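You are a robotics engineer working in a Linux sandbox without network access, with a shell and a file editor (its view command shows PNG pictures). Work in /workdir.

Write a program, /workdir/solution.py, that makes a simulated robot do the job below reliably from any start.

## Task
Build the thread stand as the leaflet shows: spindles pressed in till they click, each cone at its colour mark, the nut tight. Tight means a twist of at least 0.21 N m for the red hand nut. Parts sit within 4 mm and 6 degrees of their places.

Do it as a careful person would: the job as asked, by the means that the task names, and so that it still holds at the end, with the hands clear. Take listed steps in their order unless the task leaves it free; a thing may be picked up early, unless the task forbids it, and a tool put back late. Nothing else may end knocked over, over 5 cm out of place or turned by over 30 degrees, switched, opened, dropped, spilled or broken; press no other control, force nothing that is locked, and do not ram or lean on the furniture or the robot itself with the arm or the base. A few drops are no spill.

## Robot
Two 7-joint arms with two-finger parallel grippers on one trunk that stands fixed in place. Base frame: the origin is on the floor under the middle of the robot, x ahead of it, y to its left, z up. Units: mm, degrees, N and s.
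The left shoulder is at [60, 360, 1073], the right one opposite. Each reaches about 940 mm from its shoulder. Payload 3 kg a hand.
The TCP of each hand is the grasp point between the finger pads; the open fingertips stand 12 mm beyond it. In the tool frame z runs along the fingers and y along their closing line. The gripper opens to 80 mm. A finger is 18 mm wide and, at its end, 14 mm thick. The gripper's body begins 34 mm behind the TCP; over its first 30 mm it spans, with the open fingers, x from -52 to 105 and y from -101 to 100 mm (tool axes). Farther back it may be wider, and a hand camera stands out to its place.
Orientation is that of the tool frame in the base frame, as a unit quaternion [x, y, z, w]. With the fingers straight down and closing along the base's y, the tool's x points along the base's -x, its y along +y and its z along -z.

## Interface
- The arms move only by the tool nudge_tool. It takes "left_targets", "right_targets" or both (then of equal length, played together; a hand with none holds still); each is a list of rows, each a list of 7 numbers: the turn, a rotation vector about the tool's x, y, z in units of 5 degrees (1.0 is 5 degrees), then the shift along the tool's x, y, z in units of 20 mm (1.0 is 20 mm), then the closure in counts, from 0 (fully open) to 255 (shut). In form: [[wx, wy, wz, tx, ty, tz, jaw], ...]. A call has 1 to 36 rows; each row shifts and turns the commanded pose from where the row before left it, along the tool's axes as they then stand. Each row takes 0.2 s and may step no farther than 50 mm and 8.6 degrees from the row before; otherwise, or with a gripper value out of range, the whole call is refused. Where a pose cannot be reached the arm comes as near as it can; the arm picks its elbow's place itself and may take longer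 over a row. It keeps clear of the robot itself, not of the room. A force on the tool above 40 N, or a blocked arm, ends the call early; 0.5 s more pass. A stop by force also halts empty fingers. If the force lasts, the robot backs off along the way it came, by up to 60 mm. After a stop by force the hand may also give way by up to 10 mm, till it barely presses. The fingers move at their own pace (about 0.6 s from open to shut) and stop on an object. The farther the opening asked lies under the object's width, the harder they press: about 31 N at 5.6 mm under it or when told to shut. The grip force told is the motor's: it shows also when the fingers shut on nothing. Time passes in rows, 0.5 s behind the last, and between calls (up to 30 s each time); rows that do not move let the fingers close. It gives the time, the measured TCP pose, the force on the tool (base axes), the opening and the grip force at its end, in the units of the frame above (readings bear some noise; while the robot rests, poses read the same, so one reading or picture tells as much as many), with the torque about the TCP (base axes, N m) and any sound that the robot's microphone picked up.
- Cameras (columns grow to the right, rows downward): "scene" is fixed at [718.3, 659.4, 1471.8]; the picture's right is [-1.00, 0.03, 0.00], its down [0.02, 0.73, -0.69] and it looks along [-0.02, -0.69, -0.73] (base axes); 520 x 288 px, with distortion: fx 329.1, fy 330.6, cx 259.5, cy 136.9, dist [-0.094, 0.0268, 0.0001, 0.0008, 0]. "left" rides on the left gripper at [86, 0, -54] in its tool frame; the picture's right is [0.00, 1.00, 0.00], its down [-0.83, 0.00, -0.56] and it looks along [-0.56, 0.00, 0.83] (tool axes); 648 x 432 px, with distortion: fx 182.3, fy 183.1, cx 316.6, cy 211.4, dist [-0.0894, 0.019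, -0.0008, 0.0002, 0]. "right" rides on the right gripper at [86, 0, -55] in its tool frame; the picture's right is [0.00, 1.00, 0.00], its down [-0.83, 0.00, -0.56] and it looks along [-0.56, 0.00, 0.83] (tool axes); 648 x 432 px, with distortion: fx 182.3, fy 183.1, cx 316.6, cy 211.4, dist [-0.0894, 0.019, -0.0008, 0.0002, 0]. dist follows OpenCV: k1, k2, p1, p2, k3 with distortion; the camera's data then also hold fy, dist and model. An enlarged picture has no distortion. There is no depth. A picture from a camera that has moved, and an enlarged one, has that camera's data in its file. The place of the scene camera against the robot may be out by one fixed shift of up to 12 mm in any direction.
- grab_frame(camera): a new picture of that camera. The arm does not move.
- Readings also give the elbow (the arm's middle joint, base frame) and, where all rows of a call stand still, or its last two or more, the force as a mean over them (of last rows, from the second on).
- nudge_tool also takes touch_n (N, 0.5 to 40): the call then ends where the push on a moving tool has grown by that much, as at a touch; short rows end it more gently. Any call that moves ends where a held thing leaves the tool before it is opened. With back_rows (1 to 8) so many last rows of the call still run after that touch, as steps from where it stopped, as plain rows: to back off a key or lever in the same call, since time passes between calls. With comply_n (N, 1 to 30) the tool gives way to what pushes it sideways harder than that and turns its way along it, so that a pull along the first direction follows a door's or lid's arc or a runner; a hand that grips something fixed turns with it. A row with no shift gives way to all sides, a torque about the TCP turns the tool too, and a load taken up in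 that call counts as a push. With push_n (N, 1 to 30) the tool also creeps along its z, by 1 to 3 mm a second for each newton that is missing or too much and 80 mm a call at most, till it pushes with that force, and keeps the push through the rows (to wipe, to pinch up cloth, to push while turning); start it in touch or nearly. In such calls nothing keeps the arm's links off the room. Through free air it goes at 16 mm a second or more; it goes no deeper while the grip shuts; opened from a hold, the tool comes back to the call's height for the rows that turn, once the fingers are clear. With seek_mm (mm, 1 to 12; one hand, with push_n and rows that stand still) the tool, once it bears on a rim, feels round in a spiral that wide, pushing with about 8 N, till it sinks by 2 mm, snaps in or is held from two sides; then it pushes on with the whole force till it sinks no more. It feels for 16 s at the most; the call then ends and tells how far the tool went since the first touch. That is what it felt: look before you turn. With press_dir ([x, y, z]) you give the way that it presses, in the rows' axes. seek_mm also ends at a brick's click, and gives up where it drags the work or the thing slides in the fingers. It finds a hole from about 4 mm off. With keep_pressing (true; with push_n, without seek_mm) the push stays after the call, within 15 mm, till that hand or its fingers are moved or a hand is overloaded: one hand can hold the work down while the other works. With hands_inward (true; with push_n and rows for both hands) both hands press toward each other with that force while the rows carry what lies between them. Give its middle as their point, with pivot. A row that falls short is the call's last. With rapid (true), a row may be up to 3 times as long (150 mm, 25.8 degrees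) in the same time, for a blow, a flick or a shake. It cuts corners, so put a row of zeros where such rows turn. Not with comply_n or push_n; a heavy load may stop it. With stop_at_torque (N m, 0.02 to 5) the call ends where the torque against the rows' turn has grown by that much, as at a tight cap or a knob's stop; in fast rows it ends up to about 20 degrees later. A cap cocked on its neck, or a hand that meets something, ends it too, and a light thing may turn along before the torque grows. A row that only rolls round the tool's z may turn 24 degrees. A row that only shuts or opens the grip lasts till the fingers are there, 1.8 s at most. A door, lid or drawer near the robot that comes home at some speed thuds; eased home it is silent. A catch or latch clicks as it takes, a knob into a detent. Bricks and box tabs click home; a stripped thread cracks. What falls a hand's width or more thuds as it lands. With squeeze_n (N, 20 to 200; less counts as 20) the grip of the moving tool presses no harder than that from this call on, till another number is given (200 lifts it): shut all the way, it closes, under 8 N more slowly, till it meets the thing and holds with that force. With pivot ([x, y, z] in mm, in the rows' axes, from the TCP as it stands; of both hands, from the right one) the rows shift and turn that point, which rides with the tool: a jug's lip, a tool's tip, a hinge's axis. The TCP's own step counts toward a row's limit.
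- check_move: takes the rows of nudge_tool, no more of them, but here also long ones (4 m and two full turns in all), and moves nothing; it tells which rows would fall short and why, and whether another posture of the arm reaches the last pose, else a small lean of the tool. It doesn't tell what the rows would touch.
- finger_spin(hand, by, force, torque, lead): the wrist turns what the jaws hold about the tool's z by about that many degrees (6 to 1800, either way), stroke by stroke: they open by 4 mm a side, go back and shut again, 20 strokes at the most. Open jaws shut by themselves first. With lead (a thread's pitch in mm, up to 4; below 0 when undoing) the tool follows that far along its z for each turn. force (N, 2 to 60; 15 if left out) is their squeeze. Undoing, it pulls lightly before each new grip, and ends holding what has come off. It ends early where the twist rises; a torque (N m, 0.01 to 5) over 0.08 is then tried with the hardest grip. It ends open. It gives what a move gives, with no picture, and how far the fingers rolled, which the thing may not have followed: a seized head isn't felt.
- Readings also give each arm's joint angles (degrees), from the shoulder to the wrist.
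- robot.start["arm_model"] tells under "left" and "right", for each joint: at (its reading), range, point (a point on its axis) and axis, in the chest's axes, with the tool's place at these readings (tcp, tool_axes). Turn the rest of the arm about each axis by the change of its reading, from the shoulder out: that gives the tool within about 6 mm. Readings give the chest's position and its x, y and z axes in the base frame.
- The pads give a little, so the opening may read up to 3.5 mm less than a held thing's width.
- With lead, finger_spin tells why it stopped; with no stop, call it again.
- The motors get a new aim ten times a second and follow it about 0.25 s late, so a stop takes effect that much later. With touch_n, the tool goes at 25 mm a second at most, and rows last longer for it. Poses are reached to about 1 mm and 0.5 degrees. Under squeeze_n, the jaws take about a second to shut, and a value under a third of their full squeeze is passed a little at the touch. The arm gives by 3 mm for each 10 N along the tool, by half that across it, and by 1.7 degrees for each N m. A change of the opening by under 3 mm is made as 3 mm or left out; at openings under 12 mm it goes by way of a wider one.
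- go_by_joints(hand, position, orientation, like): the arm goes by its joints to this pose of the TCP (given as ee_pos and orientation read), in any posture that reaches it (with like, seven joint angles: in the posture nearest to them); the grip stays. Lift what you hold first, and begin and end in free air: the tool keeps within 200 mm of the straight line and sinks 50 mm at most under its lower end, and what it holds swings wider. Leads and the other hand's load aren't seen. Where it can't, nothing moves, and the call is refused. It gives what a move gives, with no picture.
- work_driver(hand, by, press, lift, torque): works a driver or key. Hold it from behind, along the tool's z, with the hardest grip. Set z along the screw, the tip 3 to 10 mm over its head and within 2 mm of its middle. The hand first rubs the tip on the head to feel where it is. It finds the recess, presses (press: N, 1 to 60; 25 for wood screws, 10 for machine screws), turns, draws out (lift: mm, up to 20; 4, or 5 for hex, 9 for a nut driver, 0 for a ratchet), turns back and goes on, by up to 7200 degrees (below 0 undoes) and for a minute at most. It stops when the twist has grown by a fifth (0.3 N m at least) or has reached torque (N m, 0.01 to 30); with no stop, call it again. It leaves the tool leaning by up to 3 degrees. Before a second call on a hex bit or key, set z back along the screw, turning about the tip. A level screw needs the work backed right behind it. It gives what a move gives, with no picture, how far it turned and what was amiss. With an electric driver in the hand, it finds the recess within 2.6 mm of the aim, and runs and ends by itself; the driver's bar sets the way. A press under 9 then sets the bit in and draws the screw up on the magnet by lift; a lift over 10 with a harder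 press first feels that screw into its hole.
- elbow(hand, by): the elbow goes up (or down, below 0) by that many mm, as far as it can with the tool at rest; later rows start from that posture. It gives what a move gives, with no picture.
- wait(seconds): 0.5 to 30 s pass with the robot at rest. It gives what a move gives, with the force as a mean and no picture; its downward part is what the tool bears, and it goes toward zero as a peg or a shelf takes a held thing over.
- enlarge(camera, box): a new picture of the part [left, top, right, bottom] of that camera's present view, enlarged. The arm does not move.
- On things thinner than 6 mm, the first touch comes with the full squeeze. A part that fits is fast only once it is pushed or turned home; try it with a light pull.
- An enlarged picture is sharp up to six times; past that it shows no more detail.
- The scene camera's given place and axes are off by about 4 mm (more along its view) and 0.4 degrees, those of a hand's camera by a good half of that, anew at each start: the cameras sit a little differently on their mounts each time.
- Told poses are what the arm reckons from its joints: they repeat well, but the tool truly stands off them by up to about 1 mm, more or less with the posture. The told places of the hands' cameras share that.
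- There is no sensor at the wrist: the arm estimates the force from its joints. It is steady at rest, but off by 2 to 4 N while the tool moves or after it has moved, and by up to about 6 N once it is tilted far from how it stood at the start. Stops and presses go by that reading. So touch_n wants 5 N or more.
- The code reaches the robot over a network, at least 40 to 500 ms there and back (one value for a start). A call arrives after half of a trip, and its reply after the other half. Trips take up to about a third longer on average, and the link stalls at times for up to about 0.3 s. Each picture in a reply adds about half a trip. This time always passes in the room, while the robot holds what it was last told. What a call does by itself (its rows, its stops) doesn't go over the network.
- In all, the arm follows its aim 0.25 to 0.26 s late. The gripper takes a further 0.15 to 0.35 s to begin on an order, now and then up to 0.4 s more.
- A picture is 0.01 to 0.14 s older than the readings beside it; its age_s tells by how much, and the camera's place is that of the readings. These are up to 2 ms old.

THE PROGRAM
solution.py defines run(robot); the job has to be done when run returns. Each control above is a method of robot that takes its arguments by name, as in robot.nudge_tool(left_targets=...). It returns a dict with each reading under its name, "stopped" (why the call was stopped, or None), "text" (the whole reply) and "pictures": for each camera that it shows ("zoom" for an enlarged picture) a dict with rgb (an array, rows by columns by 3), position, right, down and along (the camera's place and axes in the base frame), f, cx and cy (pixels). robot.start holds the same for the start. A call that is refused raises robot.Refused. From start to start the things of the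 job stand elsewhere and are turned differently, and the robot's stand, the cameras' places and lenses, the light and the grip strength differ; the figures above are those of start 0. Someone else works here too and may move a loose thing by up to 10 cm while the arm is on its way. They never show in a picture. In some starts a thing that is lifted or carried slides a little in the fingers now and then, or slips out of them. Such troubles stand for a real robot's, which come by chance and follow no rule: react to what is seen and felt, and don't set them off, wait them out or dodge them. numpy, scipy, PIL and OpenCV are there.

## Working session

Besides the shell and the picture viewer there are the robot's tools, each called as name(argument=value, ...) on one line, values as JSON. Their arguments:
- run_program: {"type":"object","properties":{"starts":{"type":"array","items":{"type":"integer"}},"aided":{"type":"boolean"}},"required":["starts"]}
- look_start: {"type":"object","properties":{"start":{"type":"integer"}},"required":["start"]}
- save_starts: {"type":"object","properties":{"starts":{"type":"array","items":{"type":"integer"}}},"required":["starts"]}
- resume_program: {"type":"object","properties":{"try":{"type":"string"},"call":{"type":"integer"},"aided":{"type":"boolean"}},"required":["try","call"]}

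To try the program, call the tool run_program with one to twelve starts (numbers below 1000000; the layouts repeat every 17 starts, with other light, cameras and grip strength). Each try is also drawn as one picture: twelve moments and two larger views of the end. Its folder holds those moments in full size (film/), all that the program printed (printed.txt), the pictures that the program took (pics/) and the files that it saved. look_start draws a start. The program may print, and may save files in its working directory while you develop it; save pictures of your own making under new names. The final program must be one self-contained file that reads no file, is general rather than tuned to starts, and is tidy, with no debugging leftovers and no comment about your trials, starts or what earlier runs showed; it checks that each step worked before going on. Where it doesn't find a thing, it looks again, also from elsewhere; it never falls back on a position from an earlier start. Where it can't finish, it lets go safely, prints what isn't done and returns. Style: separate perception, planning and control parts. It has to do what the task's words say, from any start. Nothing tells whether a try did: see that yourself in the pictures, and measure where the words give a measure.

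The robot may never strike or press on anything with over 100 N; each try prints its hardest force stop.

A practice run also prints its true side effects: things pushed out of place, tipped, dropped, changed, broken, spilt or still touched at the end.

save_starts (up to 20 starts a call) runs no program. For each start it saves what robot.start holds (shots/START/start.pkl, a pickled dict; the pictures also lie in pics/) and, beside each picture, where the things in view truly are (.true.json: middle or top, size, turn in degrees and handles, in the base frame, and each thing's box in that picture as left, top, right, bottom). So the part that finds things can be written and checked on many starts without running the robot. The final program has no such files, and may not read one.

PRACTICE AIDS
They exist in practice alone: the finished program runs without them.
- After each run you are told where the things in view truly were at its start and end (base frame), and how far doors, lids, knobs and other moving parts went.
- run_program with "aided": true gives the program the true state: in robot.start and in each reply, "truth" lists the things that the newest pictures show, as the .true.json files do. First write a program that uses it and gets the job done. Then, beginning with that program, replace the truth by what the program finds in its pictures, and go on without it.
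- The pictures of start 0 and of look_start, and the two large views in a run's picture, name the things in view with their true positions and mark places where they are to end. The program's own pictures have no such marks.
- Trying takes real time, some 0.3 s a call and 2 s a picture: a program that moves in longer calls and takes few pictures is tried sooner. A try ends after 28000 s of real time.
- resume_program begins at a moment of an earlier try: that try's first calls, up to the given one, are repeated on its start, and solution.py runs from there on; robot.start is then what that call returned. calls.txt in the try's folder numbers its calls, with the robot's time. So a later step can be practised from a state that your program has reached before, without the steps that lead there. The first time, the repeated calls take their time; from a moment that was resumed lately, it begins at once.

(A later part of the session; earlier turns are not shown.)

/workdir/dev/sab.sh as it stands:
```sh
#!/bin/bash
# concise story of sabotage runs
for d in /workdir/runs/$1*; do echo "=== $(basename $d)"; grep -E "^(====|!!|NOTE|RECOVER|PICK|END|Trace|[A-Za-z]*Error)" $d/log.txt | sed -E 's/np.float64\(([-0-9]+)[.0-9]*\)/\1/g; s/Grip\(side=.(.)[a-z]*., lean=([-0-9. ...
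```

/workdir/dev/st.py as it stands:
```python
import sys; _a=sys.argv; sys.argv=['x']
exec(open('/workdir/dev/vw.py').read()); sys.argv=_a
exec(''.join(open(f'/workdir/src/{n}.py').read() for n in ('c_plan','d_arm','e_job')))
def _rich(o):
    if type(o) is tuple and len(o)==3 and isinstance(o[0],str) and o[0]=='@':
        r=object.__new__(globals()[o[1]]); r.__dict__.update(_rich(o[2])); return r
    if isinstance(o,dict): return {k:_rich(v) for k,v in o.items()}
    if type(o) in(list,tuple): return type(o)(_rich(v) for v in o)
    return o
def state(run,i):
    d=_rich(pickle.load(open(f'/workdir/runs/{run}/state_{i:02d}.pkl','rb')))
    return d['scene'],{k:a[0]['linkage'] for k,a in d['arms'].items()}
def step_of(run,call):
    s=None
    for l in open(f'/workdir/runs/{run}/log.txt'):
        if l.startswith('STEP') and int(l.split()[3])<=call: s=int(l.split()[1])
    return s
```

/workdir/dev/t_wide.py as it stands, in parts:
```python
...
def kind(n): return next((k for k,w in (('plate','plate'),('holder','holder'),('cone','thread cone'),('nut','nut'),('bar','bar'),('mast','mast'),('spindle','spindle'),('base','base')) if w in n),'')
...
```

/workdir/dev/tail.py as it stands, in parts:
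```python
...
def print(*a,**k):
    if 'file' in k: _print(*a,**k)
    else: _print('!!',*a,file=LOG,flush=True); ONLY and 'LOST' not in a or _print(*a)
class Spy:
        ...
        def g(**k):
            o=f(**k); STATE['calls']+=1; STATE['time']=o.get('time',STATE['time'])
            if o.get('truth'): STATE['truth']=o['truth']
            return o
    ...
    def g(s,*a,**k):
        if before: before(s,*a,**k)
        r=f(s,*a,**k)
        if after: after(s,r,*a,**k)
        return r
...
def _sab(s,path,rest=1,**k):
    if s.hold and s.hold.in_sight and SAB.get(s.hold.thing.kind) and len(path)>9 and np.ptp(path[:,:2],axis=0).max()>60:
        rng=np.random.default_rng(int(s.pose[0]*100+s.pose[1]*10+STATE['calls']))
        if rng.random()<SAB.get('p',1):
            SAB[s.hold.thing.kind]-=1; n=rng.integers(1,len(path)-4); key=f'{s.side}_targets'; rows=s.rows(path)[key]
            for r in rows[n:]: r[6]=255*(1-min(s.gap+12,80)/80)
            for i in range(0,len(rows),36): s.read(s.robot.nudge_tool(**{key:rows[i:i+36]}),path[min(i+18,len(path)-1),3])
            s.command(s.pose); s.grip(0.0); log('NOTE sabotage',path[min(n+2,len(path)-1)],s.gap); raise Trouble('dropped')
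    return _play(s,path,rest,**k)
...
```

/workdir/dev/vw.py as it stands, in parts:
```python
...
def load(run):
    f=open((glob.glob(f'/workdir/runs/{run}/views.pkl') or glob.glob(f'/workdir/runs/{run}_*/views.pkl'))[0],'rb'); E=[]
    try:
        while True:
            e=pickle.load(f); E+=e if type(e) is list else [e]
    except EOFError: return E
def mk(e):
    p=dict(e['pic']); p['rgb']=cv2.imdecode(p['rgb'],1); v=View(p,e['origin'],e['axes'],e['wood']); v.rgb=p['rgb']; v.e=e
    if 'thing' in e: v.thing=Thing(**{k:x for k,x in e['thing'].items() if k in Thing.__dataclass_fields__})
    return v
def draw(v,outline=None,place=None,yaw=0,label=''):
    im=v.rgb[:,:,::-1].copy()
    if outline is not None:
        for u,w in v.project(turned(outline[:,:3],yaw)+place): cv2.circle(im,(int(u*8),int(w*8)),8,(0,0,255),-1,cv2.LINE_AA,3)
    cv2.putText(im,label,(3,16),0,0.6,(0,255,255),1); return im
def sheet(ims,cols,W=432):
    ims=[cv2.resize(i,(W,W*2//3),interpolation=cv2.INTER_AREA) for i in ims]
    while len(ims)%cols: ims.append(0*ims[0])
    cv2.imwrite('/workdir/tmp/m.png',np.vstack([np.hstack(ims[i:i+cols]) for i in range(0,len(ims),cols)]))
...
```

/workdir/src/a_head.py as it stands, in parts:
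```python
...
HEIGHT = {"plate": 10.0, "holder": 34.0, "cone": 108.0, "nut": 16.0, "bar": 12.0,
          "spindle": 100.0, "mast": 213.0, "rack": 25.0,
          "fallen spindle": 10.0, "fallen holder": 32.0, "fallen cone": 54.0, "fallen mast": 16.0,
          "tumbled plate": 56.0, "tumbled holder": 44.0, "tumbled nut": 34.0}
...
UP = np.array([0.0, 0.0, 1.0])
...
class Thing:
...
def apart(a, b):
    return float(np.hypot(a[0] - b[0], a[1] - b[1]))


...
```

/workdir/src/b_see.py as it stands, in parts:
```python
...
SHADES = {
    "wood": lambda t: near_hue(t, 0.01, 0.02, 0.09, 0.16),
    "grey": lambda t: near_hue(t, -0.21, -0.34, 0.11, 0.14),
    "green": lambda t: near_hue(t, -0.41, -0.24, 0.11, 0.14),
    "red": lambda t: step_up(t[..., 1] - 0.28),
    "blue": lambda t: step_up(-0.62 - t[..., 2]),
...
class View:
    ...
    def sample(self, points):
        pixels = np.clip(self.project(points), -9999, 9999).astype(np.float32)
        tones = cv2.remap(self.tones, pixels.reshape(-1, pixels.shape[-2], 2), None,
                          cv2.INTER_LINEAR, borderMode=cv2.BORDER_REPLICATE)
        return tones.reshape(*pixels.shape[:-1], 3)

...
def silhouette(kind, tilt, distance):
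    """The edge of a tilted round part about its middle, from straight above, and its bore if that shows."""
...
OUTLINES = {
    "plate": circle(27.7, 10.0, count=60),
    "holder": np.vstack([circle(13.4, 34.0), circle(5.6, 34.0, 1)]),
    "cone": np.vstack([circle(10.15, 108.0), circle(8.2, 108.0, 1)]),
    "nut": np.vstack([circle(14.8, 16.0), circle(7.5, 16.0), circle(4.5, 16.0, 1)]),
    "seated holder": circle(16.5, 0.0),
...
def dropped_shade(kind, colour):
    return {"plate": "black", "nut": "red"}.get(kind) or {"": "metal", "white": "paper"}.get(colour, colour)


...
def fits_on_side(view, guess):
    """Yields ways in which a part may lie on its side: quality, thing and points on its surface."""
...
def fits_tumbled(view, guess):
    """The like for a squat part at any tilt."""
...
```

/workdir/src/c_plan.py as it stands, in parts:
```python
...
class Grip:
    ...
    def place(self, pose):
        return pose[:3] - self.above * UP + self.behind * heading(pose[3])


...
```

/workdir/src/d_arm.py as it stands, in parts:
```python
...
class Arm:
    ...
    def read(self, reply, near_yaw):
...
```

run_program(starts=[0,4,6,9,11,13,2,7], aided=true)

```text
start 0: the program ran to its end; ended at 2108 s after 733 calls; force stops 1, the hardest at 40 N; side effects: none; picture: runs/030_start0/film.png
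truly, at the start (base frame, mm): stand base middle [803.0, 13.0, 762.0], turned -90.0 degrees; black cone plate middle [626.0, -218.0, 745.0], turned -85.0 degrees; cone holder middle [660.0, 133.0, 757.0], turned -86.0 degrees; red thread cone middle [603.0, 299.0, 794.0], turned -64.0 degrees; black cone plate middle [636.0, -297.0, 745.0], turned -88.0 degrees; cone holder middle [709.0, 57.0, 757.0], turned -94.0 degrees; white thread cone middle [817.0, 243.0, 794.0], turned -86.0 degrees; black cone plate middle [732.0, -222.0, 745.0], turned -82.0 degrees; cone holder middle [663.0, -51.0, 757.0], turned -113.0 degrees; blue thread cone middle [832.0, 333.0, 794.0], turned -119.0 degrees; black cone plate middle [720.0, -304.0, 745.0], turned -96.0 degrees; cone holder middle [681.0, -120.0, 757.0], turned -111.0 degrees; yellow thread cone middle [684.0, 206.0, 794.0], turned -89.0 degrees; square mast middle [839.0, -237.0, 851.0], turned -98.0 degrees; thread guide bar middle [599.0, -5.0, 746.0], turned -97.0 degrees; spindle middle [833.0, -281.0, 795.0], turned -98.0 degrees
truly, at the end (base frame, mm): stand base middle [803.0, 13.0, 762.0], turned -90.0 degrees; black cone plate middle [739.0, 269.0, 745.0], turned -47.0 degrees; cone holder middle [660.0, 133.0, 757.0], turned -86.0 degrees; red thread cone middle [603.0, 299.0, 794.0], turned -64.0 degrees; black cone plate middle [732.0, 37.0, 755.0], turned -70.0 degrees; cone holder middle [706.0, 102.0, 757.0], turned -103.0 degrees; white thread cone middle [817.0, 243.0, 794.0], turned -86.0 degrees; black cone plate middle [732.0, -222.0, 745.0], turned -82.0 degrees; cone holder middle [811.0, 137.0, 789.0], turned -91.0 degrees; blue thread cone middle [832.0, 333.0, 794.0], turned -119.0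 degrees; black cone plate middle [720.0, -304.0, 745.0], turned -96.0 degrees; cone holder middle [728.0, -24.0, 757.0], turned -93.0 degrees; yellow thread cone middle [684.0, 206.0, 794.0], turned -89.0 degrees; square mast middle [839.0, -237.0, 851.0], turned -98.0 degrees; thread guide bar middle [599.0, -5.0, 746.0], turned -97.0 degrees; spindle middle [811.0, -111.0, 806.0], turned -87.0 degrees
LOST dropped
LOST dropped

start 4: the program ran to its end; ended at 2385 s after 864 calls; force stops 0; side effects: none; picture: runs/030_start4/film.png
truly, at the start (base frame, mm): stand base middle [816.0, 12.0, 762.0], turned -101.0 degrees; black cone plate middle [647.0, -214.0, 745.0], turned -83.0 degrees; cone holder middle [653.0, 155.0, 757.0], turned -119.0 degrees; red thread cone middle [615.0, 288.0, 794.0], turned -127.0 degrees; black cone plate middle [561.0, -273.0, 745.0], turned -100.0 degrees; cone holder middle [652.0, 91.0, 757.0], turned -92.0 degrees; white thread cone middle [896.0, 255.0, 794.0], turned -89.0 degrees; black cone plate middle [729.0, -223.0, 745.0], turned -97.0 degrees; cone holder middle [636.0, -4.0, 757.0], turned -63.0 degrees; blue thread cone middle [807.0, 349.0, 794.0], turned -96.0 degrees; black cone plate middle [725.0, -339.0, 745.0], turned -73.0 degrees; cone holder middle [623.0, -97.0, 757.0], turned -110.0 degrees; yellow thread cone middle [732.0, 264.0, 794.0], turned -70.0 degrees; square mast middle [811.0, -208.0, 851.0], turned -74.0 degrees; thread guide bar middle [563.0, -70.0, 746.0], turned -89.0 degrees; spindle middle [824.0, -252.0, 795.0], turned -74.0 degrees
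truly, at the end (base frame, mm): stand base middle [816.0, 12.0, 762.0], turned -101.0 degrees; black cone plate middle [789.0, 74.0, 761.0], turned -86.0 degrees; cone holder middle [653.0, 155.0, 757.0], turned -119.0 degrees; red thread cone middle [615.0, 288.0, 794.0], turned -127.0 degrees; black cone plate middle [742.0, 39.0, 753.0], turned -151.0 degrees; cone holder middle [652.0, 91.0, 757.0], turned -92.0 degrees; white thread cone middle [896.0, 255.0, 794.0], turned -89.0 degrees; black cone plate middle [729.0, -223.0, 745.0], turned -97.0 degrees; cone holder middle [699.0, 45.0, 757.0], turned -61.0 degrees; blue thread cone middle [807.0, 349.0, 794.0], turned -96.0 degrees; black cone plate middle [725.0, -339.0, 745.0], turned -73.0 degrees; cone holder middle [847.0, 132.0, 789.0], turned -85.0 degrees; yellow thread cone middle [732.0, 264.0, 794.0], turned -70.0 degrees; square mast middle [811.0, -208.0, 851.0], turned -74.0 degrees; thread guide bar middle [563.0, -70.0, 746.0], turned -89.0 degrees; spindle middle [801.0, -111.0, 806.0], turned -119.0 degrees
LOST dropped
LOST dropped

start 6: the program ran to its end; ended at 1841 s after 623 calls; force stops 0; side effects: none; picture: runs/030_start6/film.png
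truly, at the start (base frame, mm): stand base middle [800.0, 20.0, 762.0], turned -93.0 degrees; black cone plate middle [607.0, -184.0, 745.0], turned -79.0 degrees; cone holder middle [575.0, 20.0, 757.0], turned -83.0 degrees; red thread cone middle [672.0, 364.0, 794.0], turned -62.0 degrees; black cone plate middle [598.0, -296.0, 745.0], turned -81.0 degrees; cone holder middle [680.0, 64.0, 757.0], turned -74.0 degrees; white thread cone middle [836.0, 250.0, 794.0], turned -61.0 degrees; black cone plate middle [730.0, -216.0, 745.0], turned -115.0 degrees; cone holder middle [669.0, -36.0, 757.0], turned -91.0 degrees; blue thread cone middle [791.0, 355.0, 794.0], turned -74.0 degrees; black cone plate middle [765.0, -331.0, 745.0], turned -121.0 degrees; cone holder middle [671.0, -99.0, 757.0], turned -90.0 degrees; yellow thread cone middle [727.0, 263.0, 794.0], turned -106.0 degrees; square mast middle [854.0, -234.0, 851.0], turned -89.0 degrees; thread guide bar middle [621.0, 8.0, 746.0], turned -90.0 degrees; spindle middle [855.0, -279.0, 795.0], turned -89.0 degrees
truly, at the end (base frame, mm): stand base middle [800.0, 20.0, 762.0], turned -93.0 degrees; black cone plate middle [736.0, 125.0, 756.0], turned -80.0 degrees; cone holder middle [548.0, 107.0, 757.0], turned -159.0 degrees; red thread cone middle [672.0, 364.0, 794.0], turned -62.0 degrees; black cone plate middle [720.0, 62.0, 753.0], turned -45.0 degrees; cone holder middle [677.0, 64.0, 757.0], turned -75.0 degrees; white thread cone middle [836.0, 250.0, 794.0], turned -61.0 degrees; black cone plate middle [730.0, -216.0, 745.0], turned -115.0 degrees; cone holder middle [815.0, 143.0, 789.0], turned -78.0 degrees; blue thread cone middle [791.0, 355.0, 794.0], turned -74.0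 degrees; black cone plate middle [765.0, -331.0, 745.0], turned -121.0 degrees; cone holder middle [781.0, 100.0, 770.0], turned -47.0 degrees; yellow thread cone middle [727.0, 263.0, 794.0], turned -106.0 degrees; square mast middle [854.0, -234.0, 851.0], turned -89.0 degrees; thread guide bar middle [621.0, 8.0, 746.0], turned -90.0 degrees; spindle middle [802.0, -104.0, 806.0], turned -111.0 degrees
LOST dropped
LOST dropped

start 9: the program ran to its end; ended at 2965 s after 906 calls; force stops 0; side effects: none; picture: runs/030_start9/film.png
truly, at the start (base frame, mm): stand base middle [797.0, 15.0, 762.0], turned -80.0 degrees; black cone plate middle [622.0, -194.0, 745.0], turned -68.0 degrees; cone holder middle [674.0, 85.0, 757.0], turned -87.0 degrees; red thread cone middle [682.0, 366.0, 794.0], turned -81.0 degrees; black cone plate middle [636.0, -345.0, 745.0], turned -72.0 degrees; cone holder middle [670.0, 18.0, 757.0], turned -83.0 degrees; white thread cone middle [813.0, 234.0, 794.0], turned -99.0 degrees; black cone plate middle [703.0, -218.0, 745.0], turned -87.0 degrees; cone holder middle [673.0, -40.0, 757.0], turned -106.0 degrees; blue thread cone middle [758.0, 347.0, 794.0], turned -96.0 degrees; black cone plate middle [718.0, -298.0, 745.0], turned -88.0 degrees; cone holder middle [668.0, -116.0, 757.0], turned -91.0 degrees; yellow thread cone middle [681.0, 233.0, 794.0], turned -98.0 degrees; square mast middle [848.0, -266.0, 851.0], turned -103.0 degrees; thread guide bar middle [601.0, 26.0, 746.0], turned -82.0 degrees; spindle middle [838.0, -310.0, 795.0], turned -103.0 degrees
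truly, at the end (base frame, mm): stand base middle [797.0, 15.0, 762.0], turned -80.0 degrees; black cone plate middle [785.0, 139.0, 777.0], turned -49.0 degrees; cone holder middle [797.0, 67.0, 789.0], turned -78.0 degrees; red thread cone middle [682.0, 366.0, 794.0], turned -81.0 degrees; black cone plate middle [679.0, -182.0, 751.0], turned -48.0 degrees; cone holder middle [650.0, -27.0, 754.0], turned -52.0 degrees; white thread cone middle [813.0, 234.0, 794.0], turned -99.0 degrees; black cone plate middle [703.0, -218.0, 745.0], turned -88.0 degrees; cone holder middle [797.0, 67.0, 823.0], turned -86.0 degrees; blue thread cone middle [758.0, 347.0, 794.0], turned -96.0 degrees; black cone plate middle [732.0, -170.0, 745.0], turned -75.0 degrees; cone holder middle [784.0, 139.0, 799.0], turned -66.0 degrees; yellow thread cone middle [681.0, 233.0, 794.0], turned -98.0 degrees; square mast middle [848.0, -266.0, 851.0], turned -103.0 degrees; thread guide bar middle [601.0, 26.0, 746.0], turned -82.0 degrees; spindle middle [826.0, -106.0, 806.0], turned -83.0 degrees
LOST dropped
LOST dropped

start 11: the program ran to its end; ended at 1204 s after 402 calls; force stops 0; side effects: none; picture: runs/030_start11/film.png
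truly, at the start (base frame, mm): stand base middle [802.0, 17.0, 762.0], turned -89.0 degrees; black cone plate middle [645.0, -199.0, 745.0], turned -74.0 degrees; cone holder middle [675.0, 122.0, 757.0], turned -84.0 degrees; red thread cone middle [646.0, 316.0, 794.0], turned -114.0 degrees; black cone plate middle [598.0, -295.0, 745.0], turned -93.0 degrees; cone holder middle [688.0, 59.0, 757.0], turned -111.0 degrees; white thread cone middle [799.0, 250.0, 794.0], turned -86.0 degrees; black cone plate middle [748.0, -214.0, 745.0], turned -92.0 degrees; cone holder middle [705.0, -35.0, 757.0], turned -104.0 degrees; blue thread cone middle [750.0, 364.0, 794.0], turned -86.0 degrees; black cone plate middle [721.0, -341.0, 745.0], turned -87.0 degrees; cone holder middle [691.0, -100.0, 757.0], turned -91.0 degrees; yellow thread cone middle [693.0, 192.0, 794.0], turned -83.0 degrees; square mast middle [831.0, -198.0, 851.0], turned -75.0 degrees; thread guide bar middle [587.0, -5.0, 746.0], turned -98.0 degrees; spindle middle [842.0, -241.0, 795.0], turned -75.0 degrees
truly, at the end (base frame, mm): stand base middle [802.0, 17.0, 762.0], turned -89.0 degrees; black cone plate middle [810.0, 141.0, 777.0], turned -41.0 degrees; cone holder middle [675.0, 122.0, 757.0], turned -84.0 degrees; red thread cone middle [646.0, 316.0, 794.0], turned -114.0 degrees; black cone plate middle [811.0, -34.0, 777.0], turned -88.0 degrees; cone holder middle [688.0, 59.0, 757.0], turned -111.0 degrees; white thread cone middle [799.0, 250.0, 794.0], turned -86.0 degrees; black cone plate middle [728.0, 39.0, 754.0], turned -55.0 degrees; cone holder middle [663.0, -183.0, 757.0], turned 167.0 degrees; blue thread cone middle [750.0, 364.0, 794.0], turned -86.0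 degrees; black cone plate middle [810.0, 69.0, 777.0], turned -37.0 degrees; cone holder middle [571.0, -250.0, 757.0], turned -125.0 degrees; yellow thread cone middle [693.0, 192.0, 794.0], turned -83.0 degrees; square mast middle [831.0, -198.0, 851.0], turned -75.0 degrees; thread guide bar middle [587.0, -5.0, 746.0], turned -98.0 degrees; spindle middle [811.0, -107.0, 806.0], turned -110.0 degrees
LOST no plate is to be had
LOST dropped

start 13: the program ran to its end; ended at 1034 s after 453 calls; force stops 0; side effects: none; picture: runs/030_start13/film.png
truly, at the start (base frame, mm): stand base middle [785.0, 22.0, 762.0], turned -83.0 degrees; black cone plate middle [597.0, -220.0, 745.0], turned -69.0 degrees; cone holder middle [665.0, 99.0, 757.0], turned -120.0 degrees; red thread cone middle [624.0, 354.0, 794.0], turned -78.0 degrees; black cone plate middle [608.0, -333.0, 745.0], turned -98.0 degrees; cone holder middle [657.0, 21.0, 757.0], turned -86.0 degrees; white thread cone middle [837.0, 231.0, 794.0], turned -87.0 degrees; black cone plate middle [702.0, -195.0, 745.0], turned -84.0 degrees; cone holder middle [650.0, -32.0, 757.0], turned -88.0 degrees; blue thread cone middle [830.0, 329.0, 794.0], turned -79.0 degrees; black cone plate middle [703.0, -319.0, 745.0], turned -65.0 degrees; cone holder middle [636.0, -121.0, 757.0], turned -109.0 degrees; yellow thread cone middle [725.0, 246.0, 794.0], turned -69.0 degrees; square mast middle [827.0, -224.0, 851.0], turned -78.0 degrees; thread guide bar middle [571.0, -28.0, 746.0], turned -84.0 degrees; spindle middle [836.0, -268.0, 795.0], turned -78.0 degrees
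truly, at the end (base frame, mm): stand base middle [785.0, 22.0, 762.0], turned -83.0 degrees; black cone plate middle [778.0, 146.0, 777.0], turned -42.0 degrees; cone holder middle [699.0, 121.0, 757.0], turned -107.0 degrees; red thread cone middle [624.0, 354.0, 794.0], turned -78.0 degrees; black cone plate middle [799.0, -30.0, 777.0], turned -120.0 degrees; cone holder middle [657.0, 21.0, 757.0], turned -86.0 degrees; white thread cone middle [837.0, 231.0, 794.0], turned -87.0 degrees; black cone plate middle [744.0, -77.0, 761.0], turned -104.0 degrees; cone holder middle [686.0, 88.0, 754.0], turned -81.0 degrees; blue thread cone middle [830.0, 329.0, 794.0], turned -79.0 degrees; black cone plate middle [787.0, 75.0, 777.0], turned -33.0 degrees; cone holder middle [686.0, 6.0, 757.0], turned -86.0 degrees; yellow thread cone middle [725.0, 246.0, 794.0], turned -69.0 degrees; square mast middle [827.0, -224.0, 851.0], turned -78.0 degrees; thread guide bar middle [571.0, -28.0, 746.0], turned -84.0 degrees; spindle middle [809.0, -101.0, 806.0], turned -92.0 degrees
LOST no plate is to be had
LOST dropped

start 2: the program ran to its end; ended at 2215 s after 773 calls; force stops 0; side effects: none; picture: runs/030_start2/film.png
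truly, at the start (base frame, mm): stand base middle [777.0, 11.0, 762.0], turned -84.0 degrees; black cone plate middle [576.0, -209.0, 745.0], turned -101.0 degrees; cone holder middle [666.0, 103.0, 757.0], turned -100.0 degrees; red thread cone middle [603.0, 319.0, 794.0], turned -85.0 degrees; black cone plate middle [617.0, -327.0, 745.0], turned -99.0 degrees; cone holder middle [635.0, 45.0, 757.0], turned -87.0 degrees; white thread cone middle [791.0, 232.0, 794.0], turned -103.0 degrees; black cone plate middle [732.0, -203.0, 745.0], turned -94.0 degrees; cone holder middle [652.0, -40.0, 757.0], turned -65.0 degrees; blue thread cone middle [716.0, 315.0, 794.0], turned -104.0 degrees; black cone plate middle [750.0, -298.0, 745.0], turned -72.0 degrees; cone holder middle [638.0, -103.0, 757.0], turned -80.0 degrees; yellow thread cone middle [694.0, 225.0, 794.0], turned -92.0 degrees; square mast middle [875.0, -238.0, 851.0], turned -99.0 degrees; thread guide bar middle [574.0, 8.0, 746.0], turned -95.0 degrees; spindle middle [868.0, -283.0, 795.0], turned -99.0 degrees
truly, at the end (base frame, mm): stand base middle [777.0, 11.0, 762.0], turned -84.0 degrees; black cone plate middle [771.0, 136.0, 777.0], turned 170.0 degrees; cone holder middle [772.0, 136.0, 799.0], turned -144.0 degrees; red thread cone middle [603.0, 319.0, 794.0], turned -85.0 degrees; black cone plate middle [792.0, -40.0, 777.0], turned -134.0 degrees; cone holder middle [799.0, -111.0, 789.0], turned -42.0 degrees; white thread cone middle [791.0, 232.0, 794.0], turned -103.0 degrees; black cone plate middle [740.0, -157.0, 758.0], turned -105.0 degrees; cone holder middle [792.0, -40.0, 799.0], turned -64.0 degrees; blue thread cone middle [716.0, 315.0, 794.0], turned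 -104.0 degrees; black cone plate middle [780.0, 65.0, 777.0], turned -40.0 degrees; cone holder middle [780.0, 65.0, 799.0], turned -71.0 degrees; yellow thread cone middle [694.0, 225.0, 794.0], turned -92.0 degrees; square mast middle [875.0, -238.0, 851.0], turned -99.0 degrees; thread guide bar middle [574.0, 8.0, 746.0], turned -95.0 degrees; spindle middle [799.0, -111.0, 806.0], turned -91.0 degrees
LOST the plate is no longer where it was
LOST no holder is to be had

start 7: the program ran to its end; ended at 1637 s after 596 calls; force stops 0; side effects: none; picture: runs/030_start7/film.png
truly, at the start (base frame, mm): stand base middle [770.0, 7.0, 762.0], turned -93.0 degrees; black cone plate middle [648.0, -182.0, 745.0], turned -124.0 degrees; cone holder middle [644.0, 85.0, 757.0], turned -82.0 degrees; red thread cone middle [728.0, 332.0, 794.0], turned -107.0 degrees; black cone plate middle [591.0, -278.0, 745.0], turned -75.0 degrees; cone holder middle [640.0, 16.0, 757.0], turned -80.0 degrees; white thread cone middle [892.0, 150.0, 794.0], turned -98.0 degrees; black cone plate middle [730.0, -210.0, 745.0], turned -90.0 degrees; cone holder middle [621.0, -39.0, 757.0], turned -86.0 degrees; blue thread cone middle [814.0, 313.0, 794.0], turned -62.0 degrees; black cone plate middle [708.0, -302.0, 745.0], turned -74.0 degrees; cone holder middle [670.0, -102.0, 757.0], turned -88.0 degrees; yellow thread cone middle [789.0, 223.0, 794.0], turned -85.0 degrees; square mast middle [808.0, -246.0, 851.0], turned -83.0 degrees; thread guide bar middle [569.0, -57.0, 746.0], turned -86.0 degrees; spindle middle [813.0, -290.0, 795.0], turned -83.0 degrees
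truly, at the end (base frame, mm): stand base middle [770.0, 7.0, 762.0], turned -93.0 degrees; black cone plate middle [728.0, 119.0, 761.0], turned -166.0 degrees; cone holder middle [676.0, 98.0, 754.0], turned -58.0 degrees; red thread cone middle [728.0, 332.0, 794.0], turned -107.0 degrees; black cone plate middle [651.0, -119.0, 745.0], turned -62.0 degrees; cone holder middle [785.0, 129.0, 823.0], turned -80.0 degrees; white thread cone middle [892.0, 150.0, 794.0], turned -98.0 degrees; black cone plate middle [730.0, -210.0, 745.0], turned -90.0 degrees; cone holder middle [785.0, 129.0, 789.0], turned -69.0 degrees; blue thread cone middle [814.0, 313.0, 794.0], turned -62.0 degrees; black cone plate middle [708.0, -302.0, 745.0], turned -74.0 degrees; cone holder middle [688.0, -88.0, 757.0], turned -85.0 degrees; yellow thread cone middle [789.0, 223.0, 794.0], turned -85.0 degrees; square mast middle [808.0, -246.0, 851.0], turned -83.0 degrees; thread guide bar middle [569.0, -57.0, 746.0], turned -86.0 degrees; spindle middle [772.0, -118.0, 806.0], turned -77.0 degrees
LOST dropped
LOST dropped
```

```bash
cd /workdir && sed -i "s/raise Trouble('dropped')/raise Trouble('dropped %d'%STATE['calls'])/" dev/tail.py; for s in 0 4 6 9 11 13 2 7; do W=140 dev/sab.sh 030_start$s | awk '/==== \(.holder/{exit} {print}' | grep -v -E "^(====|!! dropped|NOTE posture|$)" | sed -E "s/black cone //g; s/NOTE //; s/\.0//g; s/tumbled/tb/; s/\. / /g" | awk '!/^RECOVER/||$0!=l{print} /^RECOVER/{l=$0}' | head -24; done
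```

```text
=== 030_start0
PICK plate [ 627 -217.7 740 ] l 20 1 16.5
sabotage [744.8 104.8 888 -19 19.8] 0
fallen 35 tb plate [742.7 54.5 743.7] 177 20 q 0.81 True [([743, 54, 771], -65, 22)]
RECOVER [('plate', [743, 54, 771], -65, 22)]
fallen 37 tb plate [742.7 54.6 743.7] 178 20 q 0.82 True [([743, 54, 771], -65, 22)]
take tb plate l 15 0 31
PICK plate [723.3 400.5 740 ] l 20 1 16.5
sabotage [721.2 400 880.6 5.1 19.9] 0
PICK plate [722.5 398.7 740 ] l 20 1 16.5
sabotage [746.5 240.6 885.8 -7.9 20 ] 0
PICK plate [ 636 -296.4 740 ] l 40 1 16.5
sabotage [743.2 83.9 888.3 -25 40 ] 0
!! LOST dropped
=== 030_start4
PICK plate [ 649 -215 740.] l 40 4 16.5
sabotage [748.2 34.4 888.2 -24.7 39.8] 0
RECOVER [('plate', [728, -16, 753], -70, 17)]
PICK plate [730.5 -15.2 740 ] l 25 1 16.5
!! the plate does not go in.
put back
sabotage [771.4 40.3 882 -15.2 24.9] 0
PICK plate [ 564.5 -272 740 ] l 40 4 16.5
sabotage [665 -82.5 887.5 -34.5 40 ] 0
RECOVER [('plate', [668, -125, 745], -171, 180)]
PICK plate [ 670.3 -124.6 740 ] l 20 1 16.5
sabotage [765.2 77.9 888.5 -21.7 20.1] 0
!! LOST dropped
=== 030_start6
PICK plate [ 609.3 -183 740 ] l 40 4 16.5
sabotage [718.9 61.8 888 -17.7 39.7] 0
PICK plate [ 606.3 -183.9 740 ] l 40 1 16.5
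sabotage [ 604.8 -183.8 838.2 -45.1 40 ] 0
PICK plate [ 607 -184.7 740 ] l 20 1 16.5
sabotage [766.8 162.9 887.9 -22.8 20.1] 0
RECOVER [('plate', [737, 124, 756], -77, 25)]
PICK plate [ 599.1 -295.4 740 ] l 40 1 16.5
sabotage [745.1 99.1 888.2 -7.7 40 ] 0
!! LOST dropped
=== 030_start9
PICK plate [ 716.1 -297.6 740 ] r 40 4 16.5
sabotage [ 715.1 -295.6 887.5 -45 40 ] 0
PICK plate [ 720 -298 740.] r 40 4 16.5
sabotage [ 719.6 -272.5 887.1 -41.6 40.1] 0
PICK plate [ 724 -298.1 740 ] r 40 4 16.5
sabotage [ 730.9 -130.5 888.3 -19.2 40 ] 0
PICK plate [ 637.2 -344 740 ] r 40 4 16.5
sabotage [ 690.8 -129.7 887.5 -18.4 39.9] 0
!! LOST dropped
=== 030_start11
PICK plate [ 748.6 -214.3 740 ] r 40 4 16.5
sabotage [755.7 68.2 888.2 0.5 40.1] 0
PICK plate [ 599.1 -295.2 740 ] r 40 4 16.5
sabotage [745.7 45.7 888.7 -2.4 40.1] 0
RECOVER [('plate', [735, 32, 756], -62, 25)]
PICK plate [ 721 -341 740.] r 40 4 16.5
sabotage [ 718.9 -337.5 862.9 -50 40 ] 0
PICK plate [ 723.8 -337.5 740 ] r 40 4 16.5
!! no plate is to be had.
RECOVER [('plate', [729, 40, 755], -55, 21)]
!! no plate is to be had.
!! no plate is to be had.
!! LOST no plate is to be had
=== 030_start13
PICK plate [ 706.3 -196.7 740 ] l 35 1 16.5
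sabotage [716.6 -4.7 888.5 -28.3 35.1] 0
PICK plate [ 601.2 -219 740 ] l 25 1 16.5
PICK plate [ 608.3 -332.9 740 ] r 20 1 16.5
sabotage [ 654.2 -229.2 837.9 0.8 20 ] 0
PICK plate [ 643 -273.5 740 ] r 20 1 16.5
sabotage [ 649.5 -254.2 816.5 8.4 19.7] 0
PICK plate [ 645.2 -273 740 ] r 20 1 16.5
PICK plate [707.2 -43 740 ] r 20 1 16.5
sabotage [ 748.6 -101 872.1 16.6 20.1] 0
RECOVER [('plate', [728, -80, 755], -65, 23)]
PICK plate [727.9 -80.2 740 ] r 20 4 16.5
!! the plate does not go in.
put back
sabotage [775.8 -91.9 888.8 -24.9 20 ] 0
RECOVER [('plate', [744, -77, 761], -104, 180)]
!! no plate is to be had.
!! no plate is to be had.
!! no plate is to be had.
!! LOST no plate is to be had
=== 030_start2
PICK plate [ 577.8 -208.2 740 ] l 20 1 16.5
sabotage [622.1 -94.6 886.6 -38.2 19.8] 0
PICK plate [ 612 -137.8 740 ] l 20 1 16.5
sabotage [680.3 41.8 884.8 -8.7 20 ] 0
PICK plate [658.4 -18.3 740 ] l 20 1 16.5
PICK plate [ 618.9 -327.7 740 ] r 20 1 16.5
sabotage [740.9 -32.5 888.6 -8.5 20.1] 0
PICK plate [695.3 -71 740 ] l 25 1 16.5
PICK plate [ 733.4 -202.4 740 ] r 35 1 16.5
sabotage [ 750.2 -126.1 889.3 16.5 35.1] 0
RECOVER [('plate', [740, -157, 758], -106, 30)]
PICK plate [ 741 -155.2 740 ] r 40 4 16.5
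!! there is no longer room for the hand at the plate.
PICK plate [ 742.2 -152.7 740 ] r 40 4 16.5
!! the plate is no longer where it was.
PICK plate [ 742.1 -152.8 740 ] r 40 4 16.5
!! the plate is no longer where it was.
PICK plate [ 742.2 -153 740 ] r 40 4 16.5
!! the plate is no longer where it was.
PICK plate [ 742.5 -152.8 740 ] r 40 4 16.5
!! LOST the plate is no longer where it was
=== 030_start7
PICK plate [ 650.8 -182 740 ] l 20 1 16.5
sabotage [ 665.9 -111.8 887.5 -35 19.9] 0
PICK plate [ 656.2 -151.6 740 ] l 20 1 16.5
sabotage [736.2 146.1 887.9 -18 20.2] 0
PICK plate [ 590.8 -278.8 740 ] l 25 1 16.5
sabotage [ 597.1 -253.5 887.1 -48.1 25.3] 0
PICK plate [ 593.2 -276.9 740 ] l 25 1 16.5
sabotage [664.4 -65.6 888.1 -34.1 25.1] 0
!! LOST dropped
```

```bash
cd /workdir && for s in 0 4 6 11 13 7 9; do echo $s; awk '/==== \(.holder/{exit} {print}' runs/030_start$s/log.txt | grep -i "note fallen" | sed -E 's/np.float64\(([-0-9]+)[.0-9]*\)/\1/g; s/\.0//g; s/ +/ /g' | cut -c13-140 | head -7; done; awk '/==== \(.holder/{exit} {print}' runs/030_start11/log.txt | grep -E "survey|sabotage" | tail -n +8 | head -24 | tr '\n' ' ' | sed 's/h4 c4 m1 b1 n1//g'
```

```text
0
35 tumbled plate [742.7 54.5 743.7] 177 20 q 0.81 True [([743, 54, 771], -65, 22)]
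37 tumbled plate [742.7 54.6 743.7] 178 20 q 0.82 True [([743, 54, 771], -65, 22)]
4
6
11
 50 tumbled plate [720. 33.4 740. ] 0 0 q 0.52 False [([735, 32, 756], -62, 25)]
 52 tumbled plate [720. 34.2 740. ] 0 0 q 0.47 False [([735, 32, 756], -62, 25)]
13
7
9
  survey 29 s0 p4    survey 34 s0 p3  NOTE sabotage [755.7  68.2 888.2   0.5  40.1] 0.0   survey 36 s0 p3    survey 37 s0 p3    survey 39 s0 p3  NOTE sabotage [745.7  45.7 888.7  -2.4  40.1] 0.0   survey 41 s0 p3    survey 42 s0 p3    survey 44 s0 p3  NOTE sabotage [ 718.9 -337.5  862.9  -50.    40. ] 0.0   survey 46 s0 p2    survey 47 s0 p2    survey 49 s0 p2    survey 51 s0 p2    survey 53 s0 p2 h5 c4 m1 b1 n1   survey 54 s0 p3    survey 55 s0 p3    survey 60 s0 p2    survey 65 s0 p1 h5 c4 m1 b1 n1   survey 66 s0 p1    survey 67 s0 p1 h5 c4 m1 b1 n1   survey 68 s0 p1    survey 69 s0 p1 h5 c4 m1 b1 n1 
```

```bash
cd /workdir && cat > tmp/t_drop.py <<'EOF'
import sys; a=sys.argv[1:]; sys.argv=['x']
exec(open('/workdir/dev/st.py').read())
ims=[]
for x in a:
    r,i=x.split(':'); E=load(r); e=E[int(i)]; v=mk(e); g=Thing(**e['guess']); t0=time.time()
    fits=sorted((*fits_on_side(v,g),*fits_tumbled(v,g)),key=lambda f:-f[0]); q,t,s=fits[0]
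    m=SHADES[dropped_shade(t.part,t.colour)](v.sample(s)).mean()
    print(x,t.name,t.place,round(t.yaw),t.tilt,'q %.2f m %.2f'%(q,m),[(f[1].kind[0],f[1].tilt,round(f[0],2)) for f in fits[1:4]],round(time.time()-t0,1),[(np.round(k['centre']),k['tilt']) for k in e['truth'] or [] if g.part in k['name'] and apart(k['centre'],g.place)<40])
    o=silhouette(t.part,t.tilt,v.origin[2]-t.place[2]-HEIGHT[t.kind]/2) if 'tumb' in t.kind else OUTLINES[t.kind]
    ims.append(draw(v,o,t.place+('tumb' in t.kind)*HEIGHT[t.kind]/2*UP,t.yaw,x[4:]))
sheet(ims,min(4,len(ims)),300)
EOF
python3 tmp/t_drop.py 030_start0:35 030_start11:50 030_start11:52; for s in 0 4 6 9 11 13 2 7; do W=130 dev/sab.sh 030_start$s | awk '/^=== /{print} /==== \(.holder/{p=1} p{print}' | grep -E "^===  *0|fallen|take|LOST|no holder" | sed -E "s/NOTE //; s/\.0//g; s/tumbled/tb/; s/\. / /g" | uniq | head -12; done
```

```text
030_start0:35 tumbled plate [742.66  54.54 743.67] 177 20 q 0.81 m 0.95 [('t', 20, 0.81), ('t', 20, 0.81), ('t', 20, 0.73)] 33.4 [(array([743.,  54., 771.]), 22)]
030_start11:50 tumbled plate [730.78  32.12 745.98] 59 35 q 0.52 m 0.78 [('t', 35, 0.5), ('t', 35, 0.48), ('t', 78, 0.48)] 35.7 [(array([735.,  32., 756.]), 25)]
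030_start11:52 tumbled plate [729.6   32.17 739.93] 130 50 q 0.47 m 0.89 [('t', 50, 0.47), ('t', 35, 0.46), ('t', 35, 0.45)] 33.5 [(array([735.,  32., 756.]), 25)]
=== 030_start0
!! LOST dropped
=== 030_start4
!! LOST dropped
=== 030_start6
!! LOST dropped
=== 030_start9
!! LOST dropped
=== 030_start11
fallen 79 tb holder [757.6 96.1 742 ] 0 0 q 0.71 True [([757, 97, 773], -75, 0)]
fallen 81 tb holder [757.1 96.8 752 ] 0 0 q 0.80 True [([757, 97, 773], -75, 0)]
take tb holder l 0 0 25
fallen 94 fallen holder [599.5 27.5 753 ] -72 0 q 0.56 True [([597, 26, 766], 86, 95)]
fallen 96 fallen holder [599.1 26.7 753 ] 11 0 q 0.58 True [([597, 26, 766], 86, 95)]
take fallen holder l 71.2 0 20
!! LOST dropped
=== 030_start13
!! LOST dropped
=== 030_start2
fallen 109 fallen holder [688.3 121 740 ] -169 0 q 0.64 True [([687, 120, 754], -79, 95)]
fallen 112 fallen holder [688.3 120.8 740 ] -168 0 q 0.64 True [([687, 120, 754], -79, 95)]
take fallen holder r 71.2 0 20
fallen 128 fallen holder [668.5 -90.8 740 ] -170 0 q 0.60 True [([669, -91, 755], 91, 95), ([649, -65, 757],
fallen 130 fallen holder [668.7 -90.8 740 ] -170 0 q 0.60 True [([669, -91, 755], 91, 95), ([649, -65, 757],
fallen 137 fallen holder [669.2 -90.7 740 ] -169 0 q 0.59 True [([669, -91, 755], 91, 95), ([649, -65, 757],
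fallen 144 fallen holder [668.8 -88.2 740 ] -167 0 q 0.60 True [([669, -88, 754], 88, 95)]
take fallen holder r 71.2 0 20
!! no holder is to be had.
!! LOST no holder is to be had
=== 030_start7
!! LOST dropped
```

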